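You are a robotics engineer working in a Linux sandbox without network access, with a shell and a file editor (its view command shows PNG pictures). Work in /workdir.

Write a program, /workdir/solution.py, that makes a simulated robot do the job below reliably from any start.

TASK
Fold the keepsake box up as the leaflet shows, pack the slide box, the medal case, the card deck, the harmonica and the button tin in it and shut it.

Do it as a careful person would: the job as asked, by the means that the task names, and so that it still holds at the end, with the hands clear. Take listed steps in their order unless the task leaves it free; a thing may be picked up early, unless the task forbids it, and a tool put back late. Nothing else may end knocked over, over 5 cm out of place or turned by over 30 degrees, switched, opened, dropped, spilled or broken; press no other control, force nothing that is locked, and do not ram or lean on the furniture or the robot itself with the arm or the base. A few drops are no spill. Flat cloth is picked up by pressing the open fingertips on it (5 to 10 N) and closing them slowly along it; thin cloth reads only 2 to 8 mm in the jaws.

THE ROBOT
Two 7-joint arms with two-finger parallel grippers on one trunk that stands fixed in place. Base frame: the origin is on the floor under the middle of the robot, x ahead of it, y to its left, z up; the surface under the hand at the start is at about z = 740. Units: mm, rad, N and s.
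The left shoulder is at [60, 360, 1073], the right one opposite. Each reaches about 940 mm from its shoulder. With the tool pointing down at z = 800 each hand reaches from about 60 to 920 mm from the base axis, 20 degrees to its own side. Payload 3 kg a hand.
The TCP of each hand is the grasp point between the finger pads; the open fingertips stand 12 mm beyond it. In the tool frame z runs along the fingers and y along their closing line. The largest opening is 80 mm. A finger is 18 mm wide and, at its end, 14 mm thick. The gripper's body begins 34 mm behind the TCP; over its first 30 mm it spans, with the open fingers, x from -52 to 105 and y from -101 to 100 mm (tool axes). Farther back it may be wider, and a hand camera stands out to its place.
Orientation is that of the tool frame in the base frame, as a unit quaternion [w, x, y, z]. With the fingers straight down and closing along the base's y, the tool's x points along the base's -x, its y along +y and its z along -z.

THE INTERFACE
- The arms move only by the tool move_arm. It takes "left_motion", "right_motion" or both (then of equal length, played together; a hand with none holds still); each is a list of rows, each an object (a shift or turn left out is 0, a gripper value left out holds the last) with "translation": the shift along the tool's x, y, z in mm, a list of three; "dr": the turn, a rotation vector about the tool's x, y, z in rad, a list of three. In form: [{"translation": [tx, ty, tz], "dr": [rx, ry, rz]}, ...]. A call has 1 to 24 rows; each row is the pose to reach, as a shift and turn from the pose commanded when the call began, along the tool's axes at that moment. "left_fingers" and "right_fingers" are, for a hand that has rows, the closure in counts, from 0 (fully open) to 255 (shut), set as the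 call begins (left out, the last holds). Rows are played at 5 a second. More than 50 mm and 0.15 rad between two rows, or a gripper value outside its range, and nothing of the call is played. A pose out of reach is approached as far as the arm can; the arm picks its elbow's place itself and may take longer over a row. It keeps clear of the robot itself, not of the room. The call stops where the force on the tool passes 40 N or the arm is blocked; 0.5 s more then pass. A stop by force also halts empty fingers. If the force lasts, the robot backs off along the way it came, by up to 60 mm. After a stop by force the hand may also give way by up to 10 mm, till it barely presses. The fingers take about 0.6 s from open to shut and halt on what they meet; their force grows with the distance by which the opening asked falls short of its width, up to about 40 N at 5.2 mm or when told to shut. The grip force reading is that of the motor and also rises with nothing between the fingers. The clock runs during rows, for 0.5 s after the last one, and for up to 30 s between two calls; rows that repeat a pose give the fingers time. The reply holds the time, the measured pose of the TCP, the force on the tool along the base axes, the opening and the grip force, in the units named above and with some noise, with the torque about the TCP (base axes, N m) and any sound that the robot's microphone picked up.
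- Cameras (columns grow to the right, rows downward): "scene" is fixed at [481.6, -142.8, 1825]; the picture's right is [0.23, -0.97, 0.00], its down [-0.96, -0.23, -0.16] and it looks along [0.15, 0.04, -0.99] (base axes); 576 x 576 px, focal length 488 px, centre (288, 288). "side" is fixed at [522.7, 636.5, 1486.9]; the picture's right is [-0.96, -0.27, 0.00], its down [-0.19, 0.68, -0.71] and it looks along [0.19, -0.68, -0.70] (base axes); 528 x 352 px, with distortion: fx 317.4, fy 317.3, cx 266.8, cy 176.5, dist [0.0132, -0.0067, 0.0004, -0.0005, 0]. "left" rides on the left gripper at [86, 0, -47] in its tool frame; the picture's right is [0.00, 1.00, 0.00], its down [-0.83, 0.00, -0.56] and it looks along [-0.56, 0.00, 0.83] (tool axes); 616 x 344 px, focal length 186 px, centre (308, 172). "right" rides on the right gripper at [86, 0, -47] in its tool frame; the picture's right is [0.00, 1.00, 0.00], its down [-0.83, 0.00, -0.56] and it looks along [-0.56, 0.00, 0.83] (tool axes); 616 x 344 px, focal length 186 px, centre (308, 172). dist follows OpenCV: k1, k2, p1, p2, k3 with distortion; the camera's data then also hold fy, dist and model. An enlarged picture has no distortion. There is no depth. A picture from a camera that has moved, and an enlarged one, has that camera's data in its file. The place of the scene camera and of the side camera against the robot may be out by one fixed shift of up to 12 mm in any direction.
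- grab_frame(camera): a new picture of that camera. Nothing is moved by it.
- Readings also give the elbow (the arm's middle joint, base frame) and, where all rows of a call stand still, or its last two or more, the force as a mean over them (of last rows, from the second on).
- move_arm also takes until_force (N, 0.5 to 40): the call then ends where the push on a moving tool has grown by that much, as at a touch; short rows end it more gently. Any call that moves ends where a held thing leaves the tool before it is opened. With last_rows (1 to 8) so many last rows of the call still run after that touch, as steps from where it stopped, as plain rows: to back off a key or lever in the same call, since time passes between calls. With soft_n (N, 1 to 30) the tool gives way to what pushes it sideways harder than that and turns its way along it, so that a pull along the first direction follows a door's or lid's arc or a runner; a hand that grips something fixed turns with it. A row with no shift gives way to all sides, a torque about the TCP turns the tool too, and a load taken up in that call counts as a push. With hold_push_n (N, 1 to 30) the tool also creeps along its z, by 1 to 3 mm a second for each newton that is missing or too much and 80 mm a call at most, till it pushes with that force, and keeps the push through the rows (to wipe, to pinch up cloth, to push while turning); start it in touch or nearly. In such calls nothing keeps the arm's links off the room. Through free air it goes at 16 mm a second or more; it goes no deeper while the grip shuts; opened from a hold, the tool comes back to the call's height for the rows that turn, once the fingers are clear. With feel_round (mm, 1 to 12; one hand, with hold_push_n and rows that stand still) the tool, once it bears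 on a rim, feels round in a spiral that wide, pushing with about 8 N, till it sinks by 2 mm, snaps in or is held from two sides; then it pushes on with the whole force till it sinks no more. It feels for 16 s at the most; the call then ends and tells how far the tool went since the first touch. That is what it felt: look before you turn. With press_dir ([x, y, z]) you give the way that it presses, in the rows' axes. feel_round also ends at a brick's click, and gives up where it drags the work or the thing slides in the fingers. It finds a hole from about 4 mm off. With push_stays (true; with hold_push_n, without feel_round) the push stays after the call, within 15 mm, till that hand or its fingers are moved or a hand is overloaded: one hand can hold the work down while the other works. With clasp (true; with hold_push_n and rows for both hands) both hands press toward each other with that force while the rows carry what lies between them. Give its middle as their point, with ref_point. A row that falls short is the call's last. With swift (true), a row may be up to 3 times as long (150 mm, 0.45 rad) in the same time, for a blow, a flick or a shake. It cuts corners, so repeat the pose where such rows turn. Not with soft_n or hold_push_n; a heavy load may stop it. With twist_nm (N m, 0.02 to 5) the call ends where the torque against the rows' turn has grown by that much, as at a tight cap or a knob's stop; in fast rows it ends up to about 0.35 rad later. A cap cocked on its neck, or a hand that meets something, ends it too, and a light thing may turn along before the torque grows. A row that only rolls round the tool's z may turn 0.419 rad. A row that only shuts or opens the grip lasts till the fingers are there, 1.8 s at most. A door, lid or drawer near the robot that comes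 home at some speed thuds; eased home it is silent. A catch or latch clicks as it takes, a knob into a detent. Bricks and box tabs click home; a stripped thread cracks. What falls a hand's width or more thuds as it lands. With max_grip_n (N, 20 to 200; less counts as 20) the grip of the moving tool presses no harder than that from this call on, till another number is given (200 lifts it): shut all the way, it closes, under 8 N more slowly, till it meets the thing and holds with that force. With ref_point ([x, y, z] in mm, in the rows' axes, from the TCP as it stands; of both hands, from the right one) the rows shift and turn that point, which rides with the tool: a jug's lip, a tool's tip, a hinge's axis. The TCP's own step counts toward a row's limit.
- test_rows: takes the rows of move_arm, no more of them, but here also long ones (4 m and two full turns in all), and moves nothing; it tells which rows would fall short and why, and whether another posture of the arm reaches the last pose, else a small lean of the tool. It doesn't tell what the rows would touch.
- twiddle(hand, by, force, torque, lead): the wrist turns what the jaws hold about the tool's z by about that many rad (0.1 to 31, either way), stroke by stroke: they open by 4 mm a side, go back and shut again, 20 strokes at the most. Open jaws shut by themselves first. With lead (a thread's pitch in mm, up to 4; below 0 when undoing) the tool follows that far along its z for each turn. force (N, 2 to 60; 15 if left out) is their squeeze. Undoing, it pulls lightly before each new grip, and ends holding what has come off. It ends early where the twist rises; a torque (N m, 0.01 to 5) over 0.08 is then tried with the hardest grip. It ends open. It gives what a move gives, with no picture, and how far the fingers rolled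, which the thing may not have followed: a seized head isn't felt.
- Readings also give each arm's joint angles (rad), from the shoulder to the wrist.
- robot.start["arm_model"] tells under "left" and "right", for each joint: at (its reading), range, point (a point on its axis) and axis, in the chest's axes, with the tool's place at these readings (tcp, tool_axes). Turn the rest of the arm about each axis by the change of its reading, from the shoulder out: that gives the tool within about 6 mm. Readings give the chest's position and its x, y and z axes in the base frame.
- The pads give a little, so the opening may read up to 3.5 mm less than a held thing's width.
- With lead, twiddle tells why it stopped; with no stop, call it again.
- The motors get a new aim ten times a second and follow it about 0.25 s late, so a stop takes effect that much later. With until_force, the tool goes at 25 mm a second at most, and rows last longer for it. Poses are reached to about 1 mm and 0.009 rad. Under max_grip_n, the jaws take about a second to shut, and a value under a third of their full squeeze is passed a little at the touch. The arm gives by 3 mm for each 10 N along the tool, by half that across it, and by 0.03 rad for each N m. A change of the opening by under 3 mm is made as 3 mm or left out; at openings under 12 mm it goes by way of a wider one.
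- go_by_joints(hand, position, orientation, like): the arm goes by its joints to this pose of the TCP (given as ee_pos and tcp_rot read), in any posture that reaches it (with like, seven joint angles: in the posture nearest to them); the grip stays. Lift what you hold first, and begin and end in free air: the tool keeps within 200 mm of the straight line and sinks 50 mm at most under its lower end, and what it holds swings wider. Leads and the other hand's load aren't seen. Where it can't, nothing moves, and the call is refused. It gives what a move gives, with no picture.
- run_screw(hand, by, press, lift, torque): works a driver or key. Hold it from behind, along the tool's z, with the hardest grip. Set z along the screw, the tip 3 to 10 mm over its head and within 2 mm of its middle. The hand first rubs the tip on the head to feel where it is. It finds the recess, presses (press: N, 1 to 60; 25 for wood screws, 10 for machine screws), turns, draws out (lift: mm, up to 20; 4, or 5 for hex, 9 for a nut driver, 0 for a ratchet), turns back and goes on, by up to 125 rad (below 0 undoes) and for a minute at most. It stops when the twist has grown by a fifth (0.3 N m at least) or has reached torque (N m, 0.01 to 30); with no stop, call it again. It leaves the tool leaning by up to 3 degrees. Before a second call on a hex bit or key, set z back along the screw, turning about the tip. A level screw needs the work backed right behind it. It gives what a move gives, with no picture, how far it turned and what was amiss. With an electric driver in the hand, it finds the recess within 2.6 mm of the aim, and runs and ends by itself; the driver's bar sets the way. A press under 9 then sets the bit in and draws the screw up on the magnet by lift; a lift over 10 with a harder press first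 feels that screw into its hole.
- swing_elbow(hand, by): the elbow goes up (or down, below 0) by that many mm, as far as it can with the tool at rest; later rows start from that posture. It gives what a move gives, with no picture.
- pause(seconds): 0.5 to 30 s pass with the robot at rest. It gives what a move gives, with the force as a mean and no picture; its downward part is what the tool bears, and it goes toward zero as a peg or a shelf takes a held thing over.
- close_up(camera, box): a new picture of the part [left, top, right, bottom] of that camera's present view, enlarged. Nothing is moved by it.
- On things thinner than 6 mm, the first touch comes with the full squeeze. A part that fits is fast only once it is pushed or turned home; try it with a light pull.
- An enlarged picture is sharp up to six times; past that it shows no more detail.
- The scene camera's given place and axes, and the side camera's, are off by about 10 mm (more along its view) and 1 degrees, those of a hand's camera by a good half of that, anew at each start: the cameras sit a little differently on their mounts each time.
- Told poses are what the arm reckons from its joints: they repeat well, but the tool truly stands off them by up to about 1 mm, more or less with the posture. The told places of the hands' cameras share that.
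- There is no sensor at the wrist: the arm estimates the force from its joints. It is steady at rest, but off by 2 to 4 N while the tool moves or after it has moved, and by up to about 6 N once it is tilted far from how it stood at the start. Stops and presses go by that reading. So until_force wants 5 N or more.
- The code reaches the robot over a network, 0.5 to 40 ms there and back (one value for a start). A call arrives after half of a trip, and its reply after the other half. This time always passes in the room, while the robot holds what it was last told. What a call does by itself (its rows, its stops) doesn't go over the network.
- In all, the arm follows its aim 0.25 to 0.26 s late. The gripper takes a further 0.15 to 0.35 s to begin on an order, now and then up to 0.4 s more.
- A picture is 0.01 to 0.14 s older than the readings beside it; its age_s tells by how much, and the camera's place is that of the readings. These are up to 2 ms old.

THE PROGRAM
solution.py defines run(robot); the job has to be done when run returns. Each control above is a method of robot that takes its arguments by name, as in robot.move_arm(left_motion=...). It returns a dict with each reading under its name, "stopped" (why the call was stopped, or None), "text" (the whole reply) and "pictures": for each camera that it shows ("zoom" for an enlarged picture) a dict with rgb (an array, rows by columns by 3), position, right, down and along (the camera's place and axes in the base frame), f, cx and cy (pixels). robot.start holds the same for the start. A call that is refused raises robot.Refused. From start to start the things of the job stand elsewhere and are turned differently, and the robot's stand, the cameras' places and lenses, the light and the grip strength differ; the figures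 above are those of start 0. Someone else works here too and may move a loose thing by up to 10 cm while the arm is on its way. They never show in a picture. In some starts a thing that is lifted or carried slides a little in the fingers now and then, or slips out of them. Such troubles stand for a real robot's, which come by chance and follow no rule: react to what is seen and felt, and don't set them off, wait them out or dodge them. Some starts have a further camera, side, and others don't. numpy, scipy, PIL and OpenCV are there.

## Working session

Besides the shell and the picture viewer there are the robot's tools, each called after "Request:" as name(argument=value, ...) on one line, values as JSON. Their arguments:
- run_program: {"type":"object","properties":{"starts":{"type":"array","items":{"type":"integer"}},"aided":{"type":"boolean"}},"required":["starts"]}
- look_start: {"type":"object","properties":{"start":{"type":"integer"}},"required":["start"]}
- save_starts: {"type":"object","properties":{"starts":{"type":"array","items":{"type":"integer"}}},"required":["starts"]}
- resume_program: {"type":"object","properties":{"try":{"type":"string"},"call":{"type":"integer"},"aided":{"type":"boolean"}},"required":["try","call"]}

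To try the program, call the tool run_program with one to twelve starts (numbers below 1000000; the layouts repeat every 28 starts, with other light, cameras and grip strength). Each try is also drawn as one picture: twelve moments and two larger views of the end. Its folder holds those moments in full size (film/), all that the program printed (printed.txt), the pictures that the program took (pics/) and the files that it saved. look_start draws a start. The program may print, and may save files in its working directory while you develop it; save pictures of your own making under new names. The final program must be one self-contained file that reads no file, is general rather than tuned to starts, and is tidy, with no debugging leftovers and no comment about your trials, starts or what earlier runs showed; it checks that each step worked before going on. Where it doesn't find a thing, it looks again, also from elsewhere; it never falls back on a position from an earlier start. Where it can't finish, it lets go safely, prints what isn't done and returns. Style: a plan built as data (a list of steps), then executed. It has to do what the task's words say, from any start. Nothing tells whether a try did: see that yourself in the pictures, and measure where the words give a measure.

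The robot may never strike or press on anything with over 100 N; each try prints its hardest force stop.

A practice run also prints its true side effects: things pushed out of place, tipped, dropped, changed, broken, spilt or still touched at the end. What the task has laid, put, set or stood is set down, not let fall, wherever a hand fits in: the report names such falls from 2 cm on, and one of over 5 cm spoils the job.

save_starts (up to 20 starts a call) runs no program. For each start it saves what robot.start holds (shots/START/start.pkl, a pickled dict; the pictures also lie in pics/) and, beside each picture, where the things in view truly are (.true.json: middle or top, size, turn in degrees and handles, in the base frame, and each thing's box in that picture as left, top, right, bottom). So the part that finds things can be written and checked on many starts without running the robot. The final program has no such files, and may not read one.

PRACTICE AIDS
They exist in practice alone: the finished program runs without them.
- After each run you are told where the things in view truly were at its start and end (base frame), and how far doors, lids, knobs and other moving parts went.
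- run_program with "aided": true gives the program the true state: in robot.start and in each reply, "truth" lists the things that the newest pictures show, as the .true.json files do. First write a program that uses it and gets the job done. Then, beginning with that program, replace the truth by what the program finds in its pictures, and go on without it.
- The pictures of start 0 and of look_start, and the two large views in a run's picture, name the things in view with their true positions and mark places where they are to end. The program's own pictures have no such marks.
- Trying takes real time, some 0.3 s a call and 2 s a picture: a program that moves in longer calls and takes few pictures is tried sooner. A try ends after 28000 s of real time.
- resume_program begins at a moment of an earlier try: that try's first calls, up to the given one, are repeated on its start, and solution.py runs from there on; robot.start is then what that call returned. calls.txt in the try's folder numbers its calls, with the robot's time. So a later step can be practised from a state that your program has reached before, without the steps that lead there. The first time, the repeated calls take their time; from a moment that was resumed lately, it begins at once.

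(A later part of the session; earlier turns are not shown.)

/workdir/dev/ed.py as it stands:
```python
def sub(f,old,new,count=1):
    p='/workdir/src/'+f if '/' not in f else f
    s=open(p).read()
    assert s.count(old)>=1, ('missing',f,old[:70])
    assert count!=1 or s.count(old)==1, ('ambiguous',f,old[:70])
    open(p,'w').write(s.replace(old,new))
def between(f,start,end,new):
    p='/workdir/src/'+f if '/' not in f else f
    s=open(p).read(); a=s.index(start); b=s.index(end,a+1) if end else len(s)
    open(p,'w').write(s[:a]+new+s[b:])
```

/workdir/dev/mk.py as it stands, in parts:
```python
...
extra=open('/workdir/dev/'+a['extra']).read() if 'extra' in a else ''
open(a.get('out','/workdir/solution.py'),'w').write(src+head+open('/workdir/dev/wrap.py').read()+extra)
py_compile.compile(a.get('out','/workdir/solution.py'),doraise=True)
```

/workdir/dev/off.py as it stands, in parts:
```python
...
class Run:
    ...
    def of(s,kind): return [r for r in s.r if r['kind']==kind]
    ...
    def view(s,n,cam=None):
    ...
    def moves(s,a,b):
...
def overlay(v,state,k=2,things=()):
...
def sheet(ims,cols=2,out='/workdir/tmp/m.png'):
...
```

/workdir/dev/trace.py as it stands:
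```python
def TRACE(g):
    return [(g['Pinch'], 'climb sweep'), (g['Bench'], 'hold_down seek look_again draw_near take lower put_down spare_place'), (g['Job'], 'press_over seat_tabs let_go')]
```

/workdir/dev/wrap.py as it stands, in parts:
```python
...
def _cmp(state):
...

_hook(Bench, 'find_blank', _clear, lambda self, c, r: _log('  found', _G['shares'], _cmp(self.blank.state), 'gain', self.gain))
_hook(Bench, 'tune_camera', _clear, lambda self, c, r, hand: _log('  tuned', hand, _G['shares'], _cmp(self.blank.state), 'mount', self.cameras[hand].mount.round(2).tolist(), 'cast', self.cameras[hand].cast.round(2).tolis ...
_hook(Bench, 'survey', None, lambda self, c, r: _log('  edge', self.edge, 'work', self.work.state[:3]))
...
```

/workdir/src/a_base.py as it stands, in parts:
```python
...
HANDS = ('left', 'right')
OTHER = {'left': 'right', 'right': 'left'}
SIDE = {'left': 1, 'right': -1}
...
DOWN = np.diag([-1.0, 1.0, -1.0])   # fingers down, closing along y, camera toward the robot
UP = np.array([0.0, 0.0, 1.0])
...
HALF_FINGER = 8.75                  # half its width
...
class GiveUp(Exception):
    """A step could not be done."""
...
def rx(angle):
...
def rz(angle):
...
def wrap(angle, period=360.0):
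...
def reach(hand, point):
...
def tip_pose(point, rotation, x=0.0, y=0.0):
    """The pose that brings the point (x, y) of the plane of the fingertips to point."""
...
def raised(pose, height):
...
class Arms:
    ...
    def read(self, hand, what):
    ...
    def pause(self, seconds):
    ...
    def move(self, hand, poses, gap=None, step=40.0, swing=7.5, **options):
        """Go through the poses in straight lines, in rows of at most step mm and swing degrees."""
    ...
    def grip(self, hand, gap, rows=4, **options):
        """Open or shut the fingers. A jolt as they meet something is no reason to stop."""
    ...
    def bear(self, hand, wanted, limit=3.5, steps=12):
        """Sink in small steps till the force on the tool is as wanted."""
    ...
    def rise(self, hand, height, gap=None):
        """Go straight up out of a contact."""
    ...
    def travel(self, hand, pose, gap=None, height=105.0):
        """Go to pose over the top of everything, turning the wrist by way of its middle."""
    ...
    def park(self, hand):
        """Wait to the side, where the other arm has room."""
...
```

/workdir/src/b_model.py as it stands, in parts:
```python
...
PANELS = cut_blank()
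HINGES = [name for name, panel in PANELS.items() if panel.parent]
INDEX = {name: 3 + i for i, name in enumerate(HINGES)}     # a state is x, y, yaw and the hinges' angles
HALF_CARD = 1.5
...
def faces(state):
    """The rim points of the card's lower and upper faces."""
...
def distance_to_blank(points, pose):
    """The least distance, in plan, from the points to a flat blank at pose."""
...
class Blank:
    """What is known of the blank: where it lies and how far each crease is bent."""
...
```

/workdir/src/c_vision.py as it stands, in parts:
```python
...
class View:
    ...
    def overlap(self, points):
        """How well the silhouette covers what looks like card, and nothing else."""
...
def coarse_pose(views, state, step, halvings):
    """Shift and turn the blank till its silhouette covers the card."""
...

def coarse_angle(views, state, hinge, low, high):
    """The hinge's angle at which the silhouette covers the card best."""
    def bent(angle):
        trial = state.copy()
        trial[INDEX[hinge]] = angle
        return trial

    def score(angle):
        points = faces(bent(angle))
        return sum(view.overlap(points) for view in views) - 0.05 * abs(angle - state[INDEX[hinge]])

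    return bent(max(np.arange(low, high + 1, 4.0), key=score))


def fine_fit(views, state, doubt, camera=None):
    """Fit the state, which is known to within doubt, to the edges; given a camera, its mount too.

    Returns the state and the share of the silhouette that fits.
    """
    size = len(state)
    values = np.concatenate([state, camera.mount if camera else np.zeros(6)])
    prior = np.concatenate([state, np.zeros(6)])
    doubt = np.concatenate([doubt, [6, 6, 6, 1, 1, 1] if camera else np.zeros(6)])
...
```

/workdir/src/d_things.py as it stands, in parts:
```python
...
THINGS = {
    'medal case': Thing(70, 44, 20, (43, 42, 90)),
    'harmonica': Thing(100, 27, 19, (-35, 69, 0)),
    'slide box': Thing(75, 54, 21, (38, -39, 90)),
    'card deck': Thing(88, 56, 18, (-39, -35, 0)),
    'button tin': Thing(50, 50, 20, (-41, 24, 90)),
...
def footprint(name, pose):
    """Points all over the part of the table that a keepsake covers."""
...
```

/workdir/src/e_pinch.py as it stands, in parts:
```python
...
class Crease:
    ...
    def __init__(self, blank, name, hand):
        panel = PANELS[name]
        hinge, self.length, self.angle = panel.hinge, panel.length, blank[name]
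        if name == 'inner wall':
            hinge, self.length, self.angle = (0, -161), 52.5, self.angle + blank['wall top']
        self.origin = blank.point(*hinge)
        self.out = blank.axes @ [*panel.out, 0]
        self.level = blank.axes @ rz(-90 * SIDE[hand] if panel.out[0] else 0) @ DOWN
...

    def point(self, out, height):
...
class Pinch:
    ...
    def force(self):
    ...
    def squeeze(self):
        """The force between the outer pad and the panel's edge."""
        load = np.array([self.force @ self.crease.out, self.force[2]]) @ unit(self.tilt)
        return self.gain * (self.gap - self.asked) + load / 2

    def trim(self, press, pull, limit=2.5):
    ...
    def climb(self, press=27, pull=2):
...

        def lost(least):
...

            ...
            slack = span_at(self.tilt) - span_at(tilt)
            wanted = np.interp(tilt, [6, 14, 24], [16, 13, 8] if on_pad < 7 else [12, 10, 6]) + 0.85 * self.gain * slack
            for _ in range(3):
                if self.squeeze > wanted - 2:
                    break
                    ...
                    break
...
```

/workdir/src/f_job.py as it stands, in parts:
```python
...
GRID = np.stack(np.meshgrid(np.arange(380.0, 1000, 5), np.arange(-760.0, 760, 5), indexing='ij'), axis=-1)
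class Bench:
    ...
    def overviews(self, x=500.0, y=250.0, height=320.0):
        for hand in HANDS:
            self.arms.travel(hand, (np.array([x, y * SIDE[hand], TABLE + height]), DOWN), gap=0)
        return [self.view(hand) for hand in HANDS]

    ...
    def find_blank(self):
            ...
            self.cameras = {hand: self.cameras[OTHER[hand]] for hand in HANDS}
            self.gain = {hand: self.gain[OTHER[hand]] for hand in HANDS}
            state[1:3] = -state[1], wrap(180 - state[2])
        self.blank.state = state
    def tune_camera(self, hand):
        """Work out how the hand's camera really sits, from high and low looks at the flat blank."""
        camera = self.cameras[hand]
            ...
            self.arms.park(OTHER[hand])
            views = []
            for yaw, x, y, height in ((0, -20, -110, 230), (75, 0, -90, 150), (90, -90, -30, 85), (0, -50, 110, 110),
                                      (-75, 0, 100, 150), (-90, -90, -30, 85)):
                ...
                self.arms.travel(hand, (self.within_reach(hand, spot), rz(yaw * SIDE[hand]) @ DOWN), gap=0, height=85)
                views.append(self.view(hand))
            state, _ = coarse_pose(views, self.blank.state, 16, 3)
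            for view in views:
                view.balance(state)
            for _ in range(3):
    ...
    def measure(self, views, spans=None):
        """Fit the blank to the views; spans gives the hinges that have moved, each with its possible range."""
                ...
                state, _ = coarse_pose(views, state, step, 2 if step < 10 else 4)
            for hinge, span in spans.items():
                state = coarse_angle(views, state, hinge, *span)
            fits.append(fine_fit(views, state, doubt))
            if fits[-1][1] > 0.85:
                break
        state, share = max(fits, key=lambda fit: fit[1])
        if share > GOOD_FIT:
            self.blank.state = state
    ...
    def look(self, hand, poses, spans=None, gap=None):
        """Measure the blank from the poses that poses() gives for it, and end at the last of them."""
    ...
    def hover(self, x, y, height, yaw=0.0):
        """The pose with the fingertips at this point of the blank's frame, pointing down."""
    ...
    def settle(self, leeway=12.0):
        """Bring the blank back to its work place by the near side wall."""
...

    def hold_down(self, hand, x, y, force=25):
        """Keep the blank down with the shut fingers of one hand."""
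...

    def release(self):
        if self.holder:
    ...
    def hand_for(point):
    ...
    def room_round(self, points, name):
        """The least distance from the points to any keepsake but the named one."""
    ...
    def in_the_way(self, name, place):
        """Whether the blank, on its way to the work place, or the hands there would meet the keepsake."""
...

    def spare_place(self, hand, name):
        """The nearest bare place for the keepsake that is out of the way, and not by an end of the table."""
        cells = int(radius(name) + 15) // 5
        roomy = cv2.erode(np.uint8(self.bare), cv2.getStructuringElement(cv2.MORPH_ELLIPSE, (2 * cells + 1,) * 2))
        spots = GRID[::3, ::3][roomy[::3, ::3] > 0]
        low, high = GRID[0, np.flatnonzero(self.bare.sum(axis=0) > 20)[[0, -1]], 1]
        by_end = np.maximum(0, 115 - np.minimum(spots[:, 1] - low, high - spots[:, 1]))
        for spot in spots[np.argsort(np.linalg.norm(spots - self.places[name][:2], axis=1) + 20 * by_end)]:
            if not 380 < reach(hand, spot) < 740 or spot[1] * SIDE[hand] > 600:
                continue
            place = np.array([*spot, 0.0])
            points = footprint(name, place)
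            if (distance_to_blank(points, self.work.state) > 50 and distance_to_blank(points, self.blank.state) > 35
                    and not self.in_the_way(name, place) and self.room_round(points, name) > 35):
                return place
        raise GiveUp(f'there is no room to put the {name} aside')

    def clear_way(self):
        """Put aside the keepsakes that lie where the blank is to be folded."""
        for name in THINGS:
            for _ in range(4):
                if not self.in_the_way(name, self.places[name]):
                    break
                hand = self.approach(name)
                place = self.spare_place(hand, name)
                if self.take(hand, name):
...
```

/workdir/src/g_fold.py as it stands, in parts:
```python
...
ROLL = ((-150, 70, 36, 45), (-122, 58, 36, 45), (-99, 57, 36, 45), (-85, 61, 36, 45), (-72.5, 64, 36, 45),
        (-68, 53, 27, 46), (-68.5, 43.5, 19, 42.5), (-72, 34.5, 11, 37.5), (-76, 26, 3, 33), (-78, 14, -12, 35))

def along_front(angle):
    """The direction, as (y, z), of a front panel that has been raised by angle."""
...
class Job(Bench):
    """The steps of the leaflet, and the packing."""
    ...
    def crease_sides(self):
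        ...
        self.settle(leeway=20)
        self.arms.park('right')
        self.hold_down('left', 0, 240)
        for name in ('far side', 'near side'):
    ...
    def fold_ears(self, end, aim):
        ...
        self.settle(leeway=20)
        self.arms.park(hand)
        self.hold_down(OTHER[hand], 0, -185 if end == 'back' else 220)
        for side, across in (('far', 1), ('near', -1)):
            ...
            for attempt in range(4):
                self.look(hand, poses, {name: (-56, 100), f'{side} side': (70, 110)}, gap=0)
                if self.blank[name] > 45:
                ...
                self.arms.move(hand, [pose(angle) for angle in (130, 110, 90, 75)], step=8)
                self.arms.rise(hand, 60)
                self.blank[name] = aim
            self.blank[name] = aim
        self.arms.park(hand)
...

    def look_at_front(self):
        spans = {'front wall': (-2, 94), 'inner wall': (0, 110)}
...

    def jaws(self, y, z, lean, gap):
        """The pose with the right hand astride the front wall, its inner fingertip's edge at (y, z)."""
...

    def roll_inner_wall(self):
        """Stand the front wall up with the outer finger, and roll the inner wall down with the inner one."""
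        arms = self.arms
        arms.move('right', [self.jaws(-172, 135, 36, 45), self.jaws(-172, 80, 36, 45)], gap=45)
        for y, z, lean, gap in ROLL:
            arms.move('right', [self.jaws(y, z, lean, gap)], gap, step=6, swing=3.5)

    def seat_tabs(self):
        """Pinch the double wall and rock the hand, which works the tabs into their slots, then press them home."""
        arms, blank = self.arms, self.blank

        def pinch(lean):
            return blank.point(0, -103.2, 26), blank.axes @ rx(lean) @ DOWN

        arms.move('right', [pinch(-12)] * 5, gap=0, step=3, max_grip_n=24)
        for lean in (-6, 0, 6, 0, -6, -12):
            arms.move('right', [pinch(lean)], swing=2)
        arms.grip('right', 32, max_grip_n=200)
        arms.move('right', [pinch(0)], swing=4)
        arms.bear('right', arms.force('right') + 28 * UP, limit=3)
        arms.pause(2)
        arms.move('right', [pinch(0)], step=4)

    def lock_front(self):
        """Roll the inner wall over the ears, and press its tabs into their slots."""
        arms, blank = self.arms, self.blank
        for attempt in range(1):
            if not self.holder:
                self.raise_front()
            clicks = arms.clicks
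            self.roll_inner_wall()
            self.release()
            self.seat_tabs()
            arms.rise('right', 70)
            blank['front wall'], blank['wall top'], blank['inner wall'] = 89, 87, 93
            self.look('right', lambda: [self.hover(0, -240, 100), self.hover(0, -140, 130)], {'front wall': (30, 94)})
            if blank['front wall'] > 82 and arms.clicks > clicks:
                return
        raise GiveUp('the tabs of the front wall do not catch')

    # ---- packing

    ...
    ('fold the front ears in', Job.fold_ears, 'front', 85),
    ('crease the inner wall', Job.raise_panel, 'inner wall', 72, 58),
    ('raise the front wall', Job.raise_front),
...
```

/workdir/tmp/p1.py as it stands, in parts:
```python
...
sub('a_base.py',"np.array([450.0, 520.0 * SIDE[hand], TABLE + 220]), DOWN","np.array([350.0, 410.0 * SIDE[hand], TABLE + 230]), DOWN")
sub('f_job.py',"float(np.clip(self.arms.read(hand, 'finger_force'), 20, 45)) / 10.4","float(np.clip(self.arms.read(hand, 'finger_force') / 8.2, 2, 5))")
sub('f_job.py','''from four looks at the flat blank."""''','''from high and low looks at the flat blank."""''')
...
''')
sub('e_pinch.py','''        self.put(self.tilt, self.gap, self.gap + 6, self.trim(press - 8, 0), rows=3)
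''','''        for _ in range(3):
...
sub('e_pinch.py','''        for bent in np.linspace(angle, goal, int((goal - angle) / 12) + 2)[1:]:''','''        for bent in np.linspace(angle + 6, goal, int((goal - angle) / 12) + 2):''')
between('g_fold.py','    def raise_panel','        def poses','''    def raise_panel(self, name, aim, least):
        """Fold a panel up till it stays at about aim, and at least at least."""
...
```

```bash
cd /workdir; for s in 0 3 5 10 12; do echo "== $s"; grep -B1 CHEAT runs/082_start$s/log.txt | grep -v "^--" | cut -c1-230 | head -14; done; python3 - <<'E'
import sys; sys.path.insert(0,'dev')
from ed import *
between('f_job.py',"    def hold_down(self","    def release",'''    def hold_down(self, hand, y, force=25):
        """Keep the blank down with the shut fingers of one hand, which leans away from the other."""
        def pose(height):
            rotation = self.blank.axes @ rx(-15 * SIDE[hand]) @ rz(-90 * SIDE[hand]) @ DOWN
            return tip_pose(self.blank.point(0, y, height), rotation, x=HALF_FINGER)

        self.arms.park(OTHER[hand])
        self.look(hand, lambda: [pose(115)], gap=0)
        self.arms.move(hand, [pose(15), pose(6)])
        self.holder = hand
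        self.arms.bear(hand, self.arms.force(hand) + force * UP)

''')
sub('g_fold.py',"""        self.arms.park('right')
        self.hold_down('left', 0, 240)""","        self.hold_down('left', 240)")
sub('g_fold.py',"""        self.arms.park(hand)
        self.hold_down(OTHER[hand], 0, -185 if end == 'back' else 220)""","        self.hold_down(OTHER[hand], -185 if end == 'back' else 220)")
between('g_fold.py',"    def look_at_front","    def jaws(self",'''    def look_at_front(self, spans):
        self.look('right', lambda: [self.hover(0, -240, 100), self.hover(0, -140, 130)], spans, gap=56)

    def raise_front(self):
        """Lift the front wall, with the standing inner wall as its handle."""
        arms, blank = self.arms, self.blank
        self.settle(leeway=20)
        self.hold_down('left', 220)
        for _ in range(4):
            self.look_at_front({'front wall': (-2, 94), 'wall top': (10, 110)})
            low = blank['front wall']
            if low > 33:
                return

            def pose(angle, out=0.0):
                handle = 75 + angle / 3
                y, z = [-106.5, HALF_CARD] + 51.1 * along_front(angle) + (36.5 + out) * along_front(handle)
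                return blank.point(0, y, z), blank.axes @ rx(90 - handle) @ DOWN

            arms.move('right', [raised(pose(low, 45), 30), pose(low, 45), pose(low)])
            arms.grip('right', 0, rows=6, max_grip_n=20)
            if 1 < arms.gap('right') < 6:
                arms.move('right', [pose(angle) for angle in np.linspace(low, 88, 8)], step=4)
                arms.pause(4)
                arms.move('right', [pose(75), pose(62)], step=5)
                blank['front wall'], blank['wall top'] = 46, 43
            arms.grip('right', 44, max_grip_n=200)
            arms.rise('right', 60)
        raise GiveUp('the front wall does not stay up')

''')
between('g_fold.py',"    def roll_inner_wall","    # ---- packing",'''    def roll_inner_wall(self):
        """Stand the front wall up with the outer finger, and roll the inner wall down with the inner one."""
        if not self.holder:
            self.hold_down('left', 220)
        self.arms.travel('right', self.jaws(-172, 80, 36, 45), gap=45, height=135)
        for y, z, lean, gap in ROLL:
            self.arms.move('right', [self.jaws(y, z, lean, gap)], gap, step=6, swing=3.5)
        self.release()

    def seat_tabs(self):
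        """Pinch the double wall and rock the hand, which works the tabs into their slots, then press them home."""
        arms, blank = self.arms, self.blank
        clicks = arms.clicks

        def pinch(lean):
            return blank.point(0, -103.2, 26), blank.axes @ rx(lean) @ DOWN

        arms.move('right', [self.jaws(-78, 14, -12, 35)], gap=35, step=8, swing=3.5)
        arms.move('right', [pinch(-12)] * 5, gap=0, step=3, max_grip_n=24)
        for _ in range(4):
            if arms.clicks == clicks:
                arms.move('right', [pinch(3), pinch(3), pinch(-12), pinch(-12)], swing=2)
        arms.grip('right', 32, max_grip_n=200)
        arms.move('right', [pinch(0)], swing=4)
        arms.bear('right', arms.force('right') + 26 * UP, limit=3)
        arms.pause(2)
        arms.move('right', [pinch(0)], step=4)
        arms.grip('right', 32 if arms.clicks > clicks else 80)
        arms.rise('right', 70)
        return arms.clicks > clicks

    def lock_front(self):
        """Roll the inner wall over the ears, and press its tabs into their slots."""
        blank = self.blank
        for attempt in range(5):
            if attempt or not self.holder:
                self.look_at_front({'front wall': (30, 94), 'inner wall': (0, 110)})
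            if blank['front wall'] < 82:
                self.roll_inner_wall()
            else:
                self.arms.travel('right', self.jaws(-70, 30, 0, 50), gap=50)
            blank['front wall'], blank['wall top'], blank['inner wall'] = 89, 70, 50
            if self.seat_tabs():
                blank['wall top'] = blank['inner wall'] = 90
                self.look_at_front({'front wall': (30, 94)})
                if blank['front wall'] > 82:
                    return
        raise GiveUp('the tabs of the front wall do not catch')

''')
sub('g_fold.py',", (-76, 26, 3, 33), (-78, 14, -12, 35))",", (-76, 26, 3, 33))")
sub('g_fold.py',"('crease the inner wall', Job.raise_panel, 'inner wall', 72, 58)","('crease the inner wall', Job.raise_panel, 'wall top', 66, 52)")
sub('e_pinch.py',"""        hinge, self.length, self.angle = panel.hinge, panel.length, blank[name]
        if name == 'inner wall':
            hinge, self.length, self.angle = (0, -161), 52.5, self.angle + blank['wall top']
        self.origin = blank.point(*hinge)
""","""        self.length, self.angle = panel.length, blank[name]
        if name == 'wall top':
            self.length += PANELS['inner wall'].length
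            self.angle += blank['inner wall']
        self.origin = blank.point(*panel.hinge)
""")
E
```

```text
== 0
== 3
== 5
#453 606s   measure ok [0.9] 0.1s at 591 -32 -0.6 err 1.0 -1.7 0.4 | NS=99/88 nfe=84/82 nbe=88/86 FS=89/nan ffe=85/nan fbe=88/87
#453 606s   CHEAT ['near side']
#496 664s   measure ok [0.97] 0.1s at 589 -31 -0.8 err -0.1 -1.3 0.2 | WT=0/11 IW=12/-1 NS=88/88 nfe=85/82 nbe=88/86 FS=89/88 ffe=85/83 fbe=87/87
#496 664s   CHEAT ['wall top', 'inner wall']
#556 735s   measure ok [0.92] 0.1s at 588 -33 -0.8 err 1.1 -1.7 0.2 | WT=11/24 IW=15/1 NS=88/88 nfe=85/81 nbe=88/86 FS=89/88 ffe=85/83 fbe=87/86
#556 735s   CHEAT ['wall top', 'inner wall']
#592 776s   measure ok [0.93] 0.1s at 587 -34 -1.1 err 1.0 -1.6 -0.1 | WT=25/45 IW=26/1 NS=88/88 nfe=85/81 nbe=88/86 FS=89/88 ffe=85/83 fbe=87/86
#592 776s   CHEAT ['wall top', 'inner wall']
#616 804s   measure ok [0.88] 0.1s at 586 -33 -1.5 err 1.0 -1.2 0.5 | WT=45/62 IW=21/1 NS=88/88 nfe=85/81 nbe=88/86 FS=89/88 ffe=85/83 fbe=87/86
#616 804s   CHEAT ['wall top', 'inner wall']
#644 848s   measure ok [0.61, 0.61, 0.61] 0.6s at 589 -34 -2.2 err -0.8 -0.6 -0.2 | FW=44/44 WT=63/43 IW=121/-1 NS=88/86 nfe=85/83 nbe=88/82 FS=88/87 ffe=85/nan fbe=87/85
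#644 848s   CHEAT ['wall top', 'inner wall']
#673 886s   measure ok [0.83, 0.84, 0.82] 0.5s at 591 1 -1.3 err -1.8 -1.5 0.7 | FW=45/45 WT=45/62 IW=18/1 NS=94/91 nfe=85/88 nbe=88/82 FS=91/91 ffe=85/nan fbe=87/85
#673 886s   CHEAT ['wall top', 'inner wall']
== 10
#115 147s   measure ok [0.86] 0.1s at 619 -49 -3.8 err 0.1 -1.3 0.2 | NS=40/16
#115 147s   CHEAT ['near side']
#497 672s   measure ok [0.92] 0.1s at 604 -30 0.7 err 0.7 0.2 -0.3 | NS=120/88 nfe=84/83 nbe=88/87 FS=91/nan ffe=85/nan fbe=86/86
#497 672s   CHEAT ['near side']
#540 742s   measure ok [0.98] 0.1s at 602 -30 0.6 err 0.8 -0.0 -0.4 | WT=0/11 IW=11/-1 NS=88/88 nfe=85/83 nbe=88/87 FS=91/89 ffe=85/83 fbe=86/86
#540 742s   CHEAT ['wall top', 'inner wall']
#707 992s   measure ok [0.96] 0.1s at 595 -33 -0.5 err 1.0 0.3 0.5 | WT=11/27 IW=19/0 NS=88/88 nfe=85/82 nbe=88/86 FS=91/89 ffe=85/82 fbe=86/86
#707 992s   CHEAT ['wall top', 'inner wall']
#733 1025s   measure ok [0.86] 0.1s at 596 -34 -0.7 err 1.7 0.1 0.3 | WT=27/62 IW=39/2 NS=88/88 nfe=85/82 nbe=88/86 FS=92/89 ffe=85/82 fbe=86/86
#733 1025s   CHEAT ['wall top', 'inner wall']
#768 1078s   measure FAILED [0.47, 0.53, 0.4] 0.6s at 595 -35 -1.1 err -1.1 -1.1 -0.1 | FW=48/42 WT=63/45 IW=35/-1 NS=88/86 nfe=85/nan nbe=88/85 FS=92/87 ffe=85/83 fbe=86/86
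#768 1078s   CHEAT ['wall top', 'inner wall']
#794 1111s   measure ok [0.88] 0.1s at 595 3 -0.8 err -1.8 1.1 0.2 | FW=42/42 WT=49/58 IW=11/1 NS=86/86 nfe=85/83 nbe=88/84 FS=87/87 ffe=85/nan fbe=86/85
#794 1111s   CHEAT ['inner wall']
== 12
#443 580s   measure ok [0.87] 0.1s at 594 -31 -0.2 err -0.2 1.4 -0.2 | NS=90/nan nfe=-42/nan nbe=88/86 FS=89/89 ffe=100/84 fbe=88/86
#443 580s   CHEAT ['far front ear']
#455 602s   measure ok [0.93] 0.1s at 594 -31 -0.2 err -1.0 1.0 -0.2 | NS=107/88 nfe=84/83 nbe=88/86 FS=90/nan ffe=85/nan fbe=87/86
#455 602s   CHEAT ['near side']
#526 696s   measure ok [0.97] 0.1s at 593 -31 -0.3 err 0.8 1.0 0.7 | WT=0/17 IW=18/-1 NS=88/88 nfe=85/82 nbe=88/86 FS=91/89 ffe=85/84 fbe=87/86
#526 696s   CHEAT ['wall top', 'inner wall']
#560 736s   measure ok [0.98] 0.1s at 590 -33 -0.6 err 0.4 1.4 0.4 | WT=17/27 IW=11/1 NS=88/88 nfe=85/82 nbe=88/86 FS=91/89 ffe=85/84 fbe=87/86
#560 736s   CHEAT ['wall top', 'inner wall']
#586 766s   measure ok [0.75, 0.63, 0.71] 0.5s at 592 -33 -0.7 err 1.2 1.2 0.3 | WT=28/62 IW=39/2 NS=88/88 nfe=85/82 nbe=88/85 FS=92/89 ffe=85/84 fbe=87/86
#586 766s   CHEAT ['wall top', 'inner wall']
#613 814s   measure FAILED [0.55, 0.55, 0.55] 0.5s at 593 -34 -1.1 err -0.1 1.5 -0.1 | FW=48/46 WT=63/42 IW=35/-1 NS=88/87 nfe=85/84 nbe=88/85 FS=88/88 ffe=85/nan fbe=87/86
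#613 814s   CHEAT ['wall top', 'inner wall']
#706 929s   measure ok [0.75, 0.77, 0.76] 0.4s at 592 -34 -1.1 err -0.5 2.0 -0.1 | FW=86/90 WT=87/70 IW=93/105 NS=88/90 nfe=84/90 nbe=88/85 FS=88/90 ffe=84/nan fbe=87/86
#706 929s   CHEAT ['wall top', 'inner wall']
```

```bash
cd /workdir/dev; python3 - <<'E'
from off import *
r=Run('082_start10')
m=[m for m in r.of('measure') if m['n']==115][0]
ims=[]
for n in m['views']:
    v=r.view(n)
    t=np.where(np.isnan(m['true']),m['state'],m['true'])
    ims.append(overlay(v,m['state'],1.0 and 1)); ims.append(overlay(v,t,1))
    st=m['prior'].copy()
    for a in range(-4,60,4):
        st=m['state'].copy(); st[INDEX['near side']]=a
        print(a,round(v.overlap(faces(st))),end='; ')
    print()
print(m['prior'])
r=Run('082_start12')
m=[m for m in r.of('measure') if m['n']==443][0]
v=r.view(m['views'][0]); t=np.where(np.isnan(m['true']),m['state'],m['true'])
ims+= [overlay(v,m['state'],1),overlay(v,t,1)]
sheet(ims)
E
grep -n "STEP 5" -A14 ../runs/082_start10/log.txt | cut -c1-200
```

```text
-4 26119; 0 26357; 4 26618; 8 26830; 12 27056; 16 27193; 20 27126; 24 27073; 28 27129; 32 27199; 36 27272; 40 27318; 44 27331; 48 27302; 52 27243; 56 27214; 
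-4 25908; 0 26089; 4 26235; 8 26341; 12 26326; 16 26260; 20 26194; 24 26163; 28 26153; 32 26158; 36 26186; 40 26278; 44 26316; 48 26164; 52 25950; 56 25678; 
[621.3 -46.4  -4.1   0.    0.    0.    0.    0.    0.    5.8   0.    0.    0.    0.    0.    0.    0. ]
15:#52 63s STEP 5 raise the near side wall (real 50)
16-#59 72s   measure ok [0.99] 0.1s at 622 -45 -4.3 err 0.1 -1.6 -0.3 | 
17-#59 72s  > climb
18-#78 101s  < climb T 624 -42 -4 NS=6
19-#86 108s   measure ok [0.99] 0.1s at 621 -46 -4.1 err 0.3 -0.4 -0.1 | NS=6/6
20-#86 108s  > climb
21-#107 140s  < climb T 623 -45 -4 NS=16
22-#115 147s   measure ok [0.86] 0.1s at 619 -49 -3.8 err 0.1 -1.3 0.2 | NS=40/16
23-#115 147s   CHEAT ['near side']
24-#115 147s  > climb
25-#139 182s  < climb T 620 -48 -4 NS=28
26-#147 189s   measure ok [0.91] 0.1s at 617 -50 -3.7 err 0.4 -1.3 0.3 | NS=30/28
27-#147 189s  > sweep 124.4
28-#165 213s  < sweep 124 T 619 -48 -4 NS=74
29-#173 220s   measure ok [0.99] 0.1s at 617 -49 -3.7 err 0.0 -0.4 0.3 | NS=72/71
```

View /workdir/tmp/m.png

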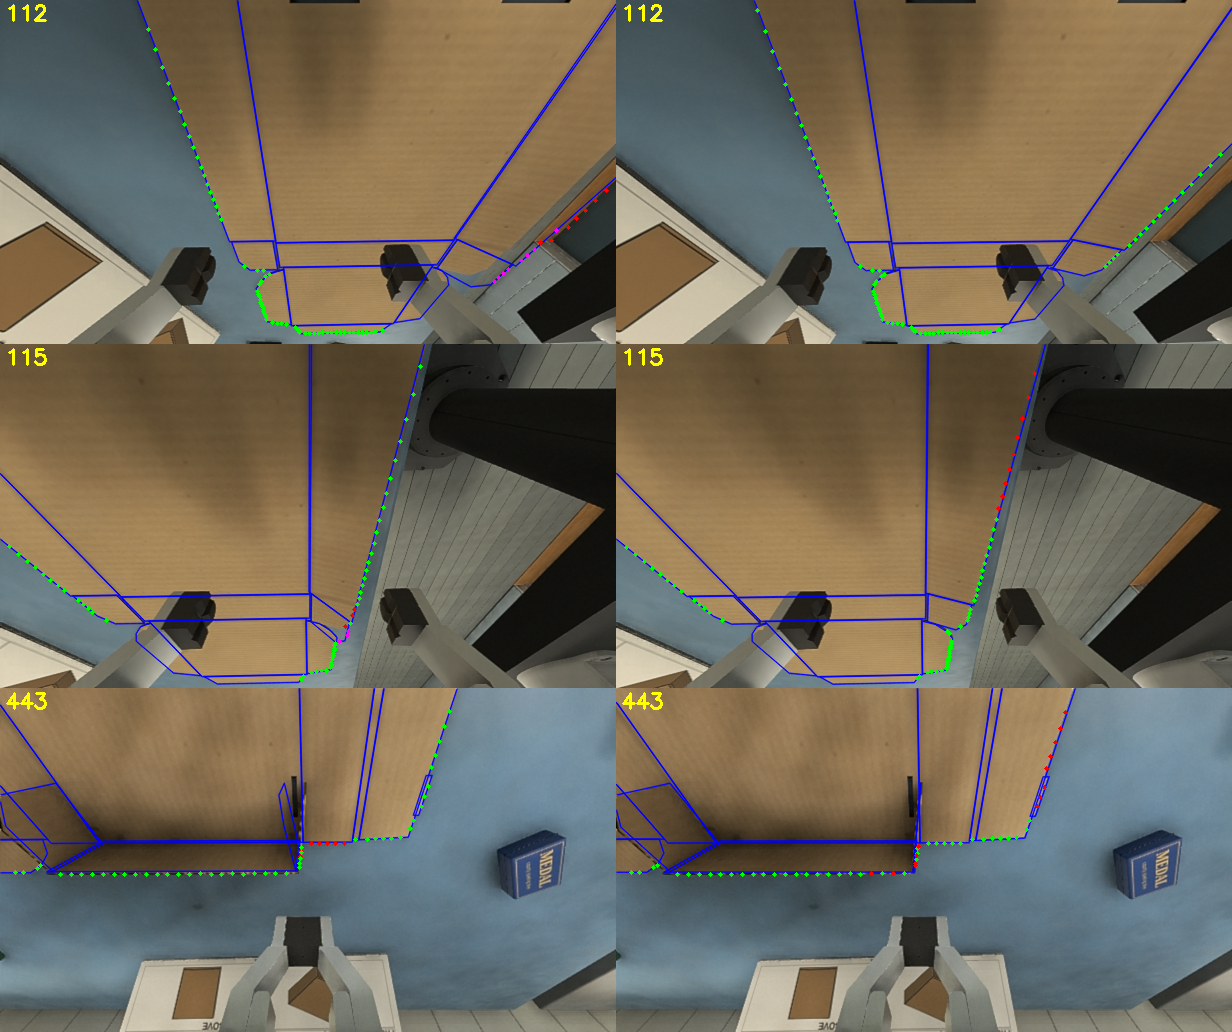

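```bash
cd /workdir; python3 - <<'E'
import sys; sys.path.insert(0,'dev')
from ed import *
between('c_vision.py',"def coarse_angle(","def fine_fit",'''def coarse_angles(views, state, hinge, low, high):
    """The state with the hinge at each angle where the silhouette covers the card well, the best first."""
    trials = np.tile(state, (int((high - low) / 4) + 1, 1))
    trials[:, INDEX[hinge]] = low + 4 * np.arange(len(trials))
    scores = np.array([sum(view.overlap(points) for view in views) for points in map(faces, trials)])
    scores -= 0.05 * abs(trials - state).sum(axis=1)
    padded = np.pad(scores, 1, constant_values=-np.inf)
    peaks = np.flatnonzero((scores >= padded[:-2]) & (scores > padded[2:]))
    return trials[peaks[np.argsort(-scores[peaks])]]


''')
sub('f_job.py','''            for hinge, span in spans.items():
                state = coarse_angle(views, state, hinge, *span)
            fits.append(fine_fit(views, state, doubt))
            if fits[-1][1] > 0.85:
                break
        state, share = max(fits, key=lambda fit: fit[1])
''','''            trials = [state]
            for hinge, span in spans.items():
                trials = [bent for trial in trials
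                          for bent in coarse_angles(views, trial, hinge, *span)[:3 if len(trials) == 1 else 1]]
            fits += [(*fine_fit(views, trial, doubt), 0.02 * rank) for rank, trial in enumerate(trials)]
            state, share, _ = max(fits, key=lambda fit: fit[1] - fit[2])
            if share > 0.88:
                break
''')
sub('g_fold.py',"{name: (-56, 100), f'{side} side': (70, 110)}","{name: (-56, 100)}")
sub('g_fold.py','''                self.arms.rise(hand, 60)
                self.blank[name] = aim
''','''                self.arms.rise(hand, 60)
                self.blank[name], self.blank[f'{side} side'] = aim, 89
''')
E
cd dev; cat > remeasure.py <<'E'
"""remeasure.py RUN... : redo the measures of a run offline with the present source"""
import sys,time
from off import *
class B(Bench):
    def __init__(s): s.blank=Blank()
for name in sys.argv[1:]:
    r=Run(name); sh=[]
    for m in r.of('measure'):
        b=B(); b.blank.state=m['prior'].copy(); sp=m['spans']
        if sp and 'inner wall' in sp and 'front wall' not in sp:
            sp={'wall top':sp['inner wall']}; b.blank['inner wall']=0
        if sp and len(sp)==2 and list(sp)[0].endswith('ear'): sp=dict([list(sp.items())[0]])
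        if sp and 'inner wall' in sp and 'front wall' in sp:
            sp={'front wall':sp['front wall'],'wall top':(10,110)}; b.blank['inner wall']=0; b.blank['wall top']=43
        try: views=[r.view(n) for n in m['views']]
        except KeyError: continue
        t0=time.time(); ok=b.measure(views,sp); e=b.blank.state-m['true']
        bad=[((['x','y','yaw']+HINGES)[i],round(b.blank.state[i]),round(m['true'][i])) for i in np.flatnonzero(abs(e)>np.r_[2.5,3.5,1.2,np.full(len(HINGES),6)]) if i<3 or HINGES[i-3] in (sp or {})]
        sh.append(time.time()-t0)
        if bad or not ok: print(name,m['n'],ok,bad,sp)
    print(name,len(sh),'max t',round(max(sh),1))
E
python3 remeasure.py 082_start0 082_start5 082_start10 082_start12 2>&1 | cut -c1-200
```

```text
082_start0 87 True [('y', -175, -171)] {'near side': (-4, 124)}
082_start0 113 True [('y', -175, -171)] {'near side': (-4, 124)}
082_start0 139 True [('y', -174, -170)] {'near side': (-4, 124)}
082_start0 174 True [('y', -175, -171)] {'near side': (-4, 124)}
082_start0 199 True [('y', -175, -171)] {'near side': (-4, 124)}
082_start0 218 True [('y', -32, -28)] {'far side': (-4, 124)}
082_start0 248 True [('y', -33, -28)] {'far side': (-4, 124)}
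082_start0 282 True [('y', -33, -28)] {'far side': (-4, 124)}
082_start0 317 True [('y', -33, -29)] {'far side': (-4, 124)}
082_start0 356 True [('y', -34, -30)] {'far side': (-4, 124)}
082_start0 382 True [('y', -34, -29)] {'far side': (-4, 124)}
082_start0 408 True [('y', -32, -28)] {'far side': (40, 124)}
082_start0 432 True [('y', -33, -29)] {'far side': (40, 124), 'far back ear': (-56, 4)}
082_start0 438 True [('y', -33, -29)] {'near side': (40, 124)}
082_start0 480 True [('far back ear', 96, 87)] {'far back ear': (-56, 100)}
082_start0 27 max t 0.4
082_start5 179 True [('y', -103, -99)] {'near side': (-4, 124)}
082_start5 182 True [('y', -103, -99)] None
082_start5 229 True [('y', -29, -25)] {'far side': (-4, 124)}
082_start5 258 True [('y', -30, -26)] {'far side': (-4, 124)}
082_start5 334 True [('y', -32, -28)] {'far side': (40, 124)}
082_start5 673 True [('wall top', 46, 62)] {'front wall': (-2, 94), 'wall top': (10, 110)}
082_start5 713 True [('wall top', 51, 62)] {'front wall': (-2, 94), 'wall top': (10, 110)}
082_start5 43 max t 0.9
082_start10 451 True [('far back ear', 95, 86)] {'far back ear': (-56, 100)}
082_start10 49 max t 0.9
082_start12 87 True [('y', -2, -6)] {'near side': (-4, 124)}
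082_start12 214 True [('y', -8, -12)] {'near side': (-4, 124)}
082_start12 233 True [('y', -27, -31)] {'far side': (-4, 124)}
082_start12 299 True [('y', -28, -32)] {'far side': (-4, 124)}
082_start12 734 False [('x', 592, 371), ('y', -34, -346), ('yaw', -1, 20)] None
082_start12 36 max t 0.9
```

```bash
cd /workdir/dev; grep -v "measure ok" ../runs/082_start3/log.txt | cut -c1-220 | tail -22; python3 - <<'E'
from off import *
ims=[]
for s in (0,3,5,10,12):
    r=Run(f'082_start{s}')
    st=[x for x in r.of('step') if x['number']==4][0]
    j=st['job']; im=np.zeros(j['bare'].shape+(3,),np.uint8); im[j['bare']]=(90,90,160)
    def dot(P,c):
        for p in P:
            i,k=int(round((p[0]-380)/5)),int(round((p[1]+760)/5))
            if 0<=i<im.shape[0] and 0<=k<im.shape[1]: im[i,k]=c
    dot(faces(st['blank'])[0],(255,200,0)); dot(faces(st['work'])[0],(0,255,0))
    for n,p in j['places'].items(): dot(footprint(n,p),(255,0,0))
    ims.append(cv2.resize(im[::-1,::-1],None,fx=2,fy=2,interpolation=cv2.INTER_NEAREST))
sheet(ims)
E
```

```text
#52 60s   sight medal case ok [729.1 564.3 -18. ] err [ 2.1  2.3 -5. ] [0.83, 0.0]
#52 60s   sight harmonica ok [ 735.9 -311.4  111. ] err [ 1.9  2.6 -1. ] [0.77, 0.96]
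#52 60s   sight slide box ok [556.9 503.3 -33. ] err [0.9 1.3 1. ] [0.97, 0.0]
#52 60s   sight card deck ok [ 599.3 -291.2   -9. ] err [1.3 1.8 1. ] [0.26, 1.02]
#52 60s   sight button tin ok [ 857. -152.    0.] err [ 4. -0. -3.] [0.92, 0.81]
#52 60s   edge 500.0 work [600. -30.   0.]
#52 60s STEP 4 make room (real 50)
#56 66s   sight harmonica ok [ 735.2 -314.4  111. ] err [ 1.2 -0.4 -1. ] [0.97]
#56 66s  > spare_place right harmonica
#56 66s  < spare_place [680.0, -400.0, 0.0] T 671 14 -13 
#56 66s  > take right harmonica
#59 71s  < take True T 671 14 -13 
#59 71s  > put_down right harmonica [680.0, -400.0, 0.0]
#61 74s  > lower right harmonica
#64 79s  < lower True T 671 14 -13 
#66 80s   sight harmonica ok [ 680.  -399.4    0. ] err [2.  0.6 0. ] [0.98]
#66 80s  < put_down T 671 14 -13 
#69 82s   sight card deck ok [ 598.7 -292.2   -9. ] err [0.7 0.8 1. ] [0.94]
#69 82s  > spare_place right card deck
#69 82s GAVE UP there is no room to put the card deck aside
#69 82s  > let_go
#71 85s  < let_go T 671 14 -13 
```

View /workdir/tmp/m.png

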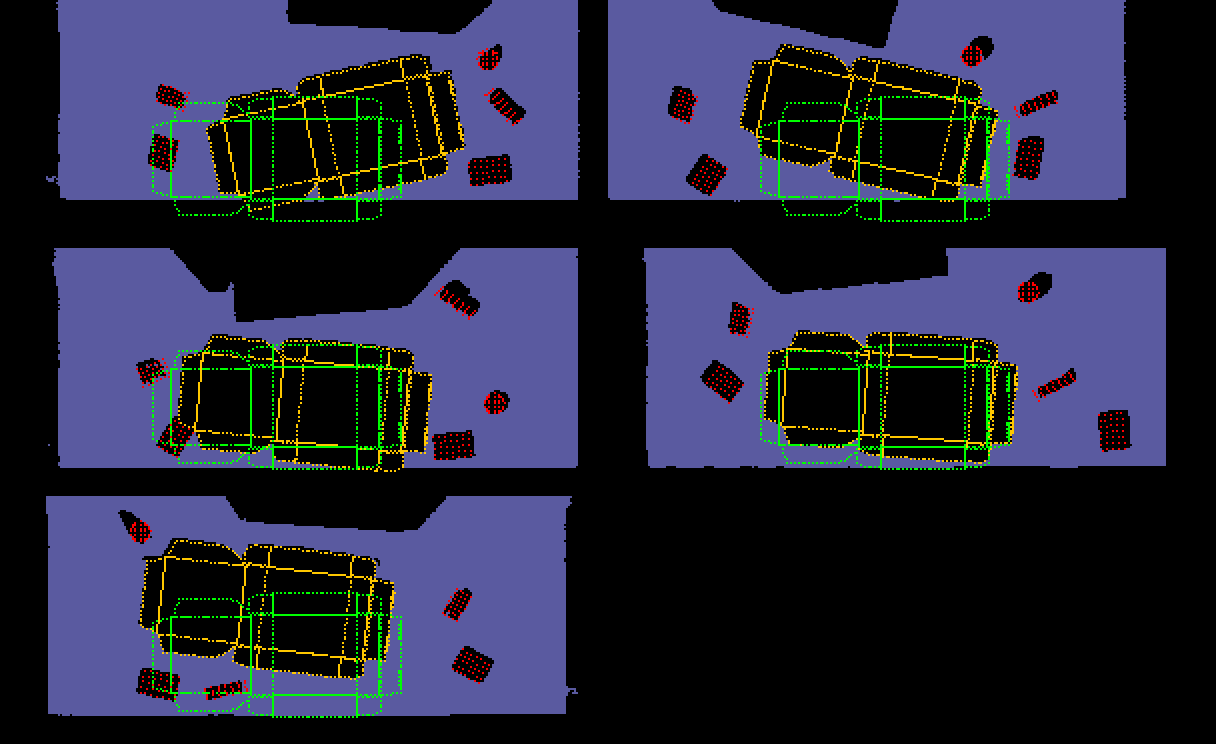

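```bash
cd /workdir; python3 - <<'E'
import sys; sys.path.insert(0,'dev')
from ed import *
between('f_job.py',"    def spare_place(self","    def clear_way",'''    def spare_place(self, hand, name):
        """A place on the table for the keepsake that is near, out of the way and not by an end of the table."""
        table = np.zeros(self.bare.shape, np.uint8)
        cv2.drawContours(table, cv2.findContours(np.uint8(self.bare), cv2.RETR_EXTERNAL, cv2.CHAIN_APPROX_NONE)[0], -1, 1, -1)
        low, high = GRID[0, np.flatnonzero(table.sum(axis=0) > 20)[[0, -1]], 1]
        thing = THINGS[name]
        table = cv2.erode(table, np.ones((int(thing.length + 30) // 5 | 1, int(thing.width + 30) // 5 | 1)))
        options = []
        for spot in GRID[::3, ::3][table[::3, ::3] > 0]:
            if not 380 < reach(hand, spot) < 745 or spot[1] * SIDE[hand] > 600:
                continue
            place = np.append(spot, 0.0)
            points = footprint(name, place)
            gap = min(distance_to_blank(points, self.work.state), distance_to_blank(points, self.blank.state) + 15)
            room = self.room_round(points, name) if gap > 36 else 0
            if room > 25:
                by_end = 115 - min(spot[1] - low, high - spot[1])
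                cramped = np.maximum(0, [by_end, 60 - gap, 45 - room]) @ [20, 5, 5]
                options.append((np.linalg.norm(spot - self.places[name][:2]) + cramped, place))
        for _, place in sorted(options, key=lambda option: option[0]):
            if not self.in_the_way(name, place):
                return place
        raise GiveUp(f'there is no room to put the {name} aside')

''')
sub('f_job.py','''        for hand in HANDS:
            self.gain[hand] = float(np.clip(self.arms.read(hand, 'finger_force') / 8.2, 2, 5))
''','')
sub('f_job.py','''            self.gain = {hand: self.gain[OTHER[hand]] for hand in HANDS}
''','')
sub('f_job.py','''            views = []
            for yaw, x, y, height''','''            views, squeezes = [], []
            for yaw, x, y, height''')
sub('f_job.py','''                views.append(self.view(hand))
            state, _ = coarse_pose(views, self.blank.state, 16, 3)''','''                views.append(self.view(hand))
                squeezes.append(self.arms.read(hand, 'finger_force'))
            self.gain[hand] = float(np.clip(np.median(squeezes) / 8.2, 2, 5))
            state, _ = coarse_pose(views, self.blank.state, 16, 3)''')
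sub('f_job.py','''"""Work out how the hand's camera really sits, from high and low looks at the flat blank."""''','''"""Work out how the hand's camera sits, from high and low looks at the flat blank, and how hard it grips."""''')
sub('e_pinch.py','[16, 13, 8] if on_pad < 7 else [12, 10, 6])','[16, 14, 11] if on_pad < 7 else [13, 12, 10])')
sub('e_pinch.py','if self.squeeze > wanted - 2:','if self.squeeze > wanted - 1:')
sub('e_pinch.py','''        return self.gain * (self.gap - self.asked) + load / 2
''','''        short = self.gap - self.asked
        servo = self.arms.read(self.hand, 'finger_force') if short > 0.5 else self.gain * short
        return servo + load / 2
''')
sub('/workdir/dev/wrap.py',", _cmp(self.blank.state), 'gain', self.gain))",", _cmp(self.blank.state)))")
sub('/workdir/dev/wrap.py',"self.cameras[hand].cast.round(2).tolist()))","self.cameras[hand].cast.round(2).tolist(), 'gain', round(self.gain[hand], 2)))")
E
cd dev; python3 - <<'E'
from off import *
import time
class B(Bench):
    def __init__(s): pass
for s in (0,3,5,10,12):
    r=Run(f'082_start{s}')
    st=[x for x in r.of('step') if x['number']==4][0]
    b=B(); b.__dict__.update(st['job']); b.blank=Blank(); b.work=Blank(); b.blank.state=st['blank']; b.work.state=st['work']
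    for n in THINGS:
        if b.in_the_way(n,b.places[n]):
            t=time.time(); p=b.spare_place(b.hand_for(b.places[n]),n); print(s,n,b.places[n],p,round(time.time()-t,1)); b.places[n]=p
r=Run('082_start10'); r.moves(87,105)
E
```

```text
0 medal case [753.6 325.5  72. ] [800. 395.   0.] 0.2
0 slide box [614.3 345.7 -15. ] [620. 470.   0.] 0.2
3 harmonica [ 735.9 -311.4  111. ] [ 740. -325.    0.] 0.2
3 card deck [ 599.3 -291.2   -9. ] [ 590. -340.    0.] 0.2
5 medal case [685.2 373.1 111. ] [680. 455.   0.] 0.2
5 slide box [519.8 318.8 -32.2] [515. 470.   0.] 0.2
12 harmonica [511.5 192.7 -78. ] [515. 470.   0.] 0.4
12 card deck [524.3 358.4  78. ] [665. 485.   0.] 0.4
#87 r rows3 [502.9 -37.6  17.9] F [0.4 1.6 0. ] g79.9 gf0 {'right': 80.0} T 621 -46 -4 NS=6 
#88 r rows2 [503.5 -37.2  14.1] F [-1.3  0.   3.7] g79.7 gf0 {} T 621 -46 -4 NS=6 
#89 r rows4 [505.1 -37.   14. ] F [-1.2  1.1  3.7] g72.6 gf0 {'right': 72.5} T 621 -45 -4 NS=6 
#90 r rows2 [505.5 -36.9  13.9] F [-5.6 -0.1 11.3] g72.9 gf1 {} T 621 -45 -4 NS=6 
#91 r rows2 [505.5 -36.9  13.9] F [-4.9 -0.5 19.6] g72.9 gf0 {} T 621 -45 -4 NS=6 
#92 r rows2 [505.6 -36.9  13.9] F [-3.7 -0.4 23.7] g72.9 gf1 {} T 621 -45 -4 NS=6 
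#93 r rows3 [505.6 -36.9  13.9] F [-2.7  0.1 25. ] g72.6 gf9 {'right': 68.7} T 621 -45 -4 NS=6 
#94 r rows3 [506.3 -37.   15.2] F [-3.1  1.3 22.3] g72.1 gf9 {} T 621 -45 -4 NS=9 
#95 r rows3 [505.4 -36.9  15.1] F [-5.7  2.8 25.2] g70.2 gf13 {'right': 64.9} T 622 -45 -4 NS=9 
#96 r rows3 [506.3 -36.9  16.9] F [-9.1  1.2 29. ] g69.9 gf13 {} T 622 -45 -4 NS=13 
#97 r rows3 [507.2 -37.1  18.8] F [-6.5  3.5 24.2] g69.4 gf12 {} T 622 -45 -4 NS=17 
#98 r rows3 [508.4 -37.1  20.8] F [-8.   3.2 26.7] g69.1 gf11 {} T 622 -45 -4 NS=22 
#99 r rows3 [509.6 -37.5  22.6] F [-4.9  2.3 22.7] g68.6 gf9 {} T 622 -45 -4 NS=26 
#100 r rows3 [510.8 -37.3  24.2] F [-5.7  0.5 27.1] g68.6 gf10 {} T 622 -45 -4 NS=27 
#101 r rows3 [512.4 -37.5  26.3] F [-1.9  3.3 25.1] g67.8 gf7 {} T 622 -45 -4 NS=32 
#102 r rows3 [513.7 -37.4  28.1] F [-2.2  3.4 27.7] g67.0 gf6 {} T 622 -45 -4 NS=36 
#103 r rows3 [515.4 -37.6  29.6] F [-2.4  3.9 27.1] g66.2 gf3 {} T 622 -45 -4 NS=40 
#104 r rows3 [517.5 -38.1  30.5] F [-0.8  2.  24.5] g61.8 gf0 {} T 621 -46 -4 NS=16 
#105 r rows3 [517.2 -37.5  32. ] F [ 0.5  2.2 22.9] g67.2 gf0 {'right': 69.6} T 622 -45 -4 NS=16 
```

```bash
cd /workdir
python3 dev/mk.py cheat=1; cd dev; timeout 300 python3 mock.py 3:500 2>&1 | tail -12 | cut -c1-200
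```

```text
   take harmonica right [ 734. -314.  112.]
   take card deck right [ 598. -293.  -10.]
3 edge 500.0 time 1100
   ('pack the slide box', 'reach left') 114 [638.0, -69.0, 763.0]
   ('pack the card deck', 'reach left') 92 [638.0, -69.0, 870.0]
   ('pack the button tin', 'reach right') 27 [858.0, -151.0, 777.0]
   ('raise the back wall and the lid', 'reach right') 390 [590.0, 185.0, 837.0]
```

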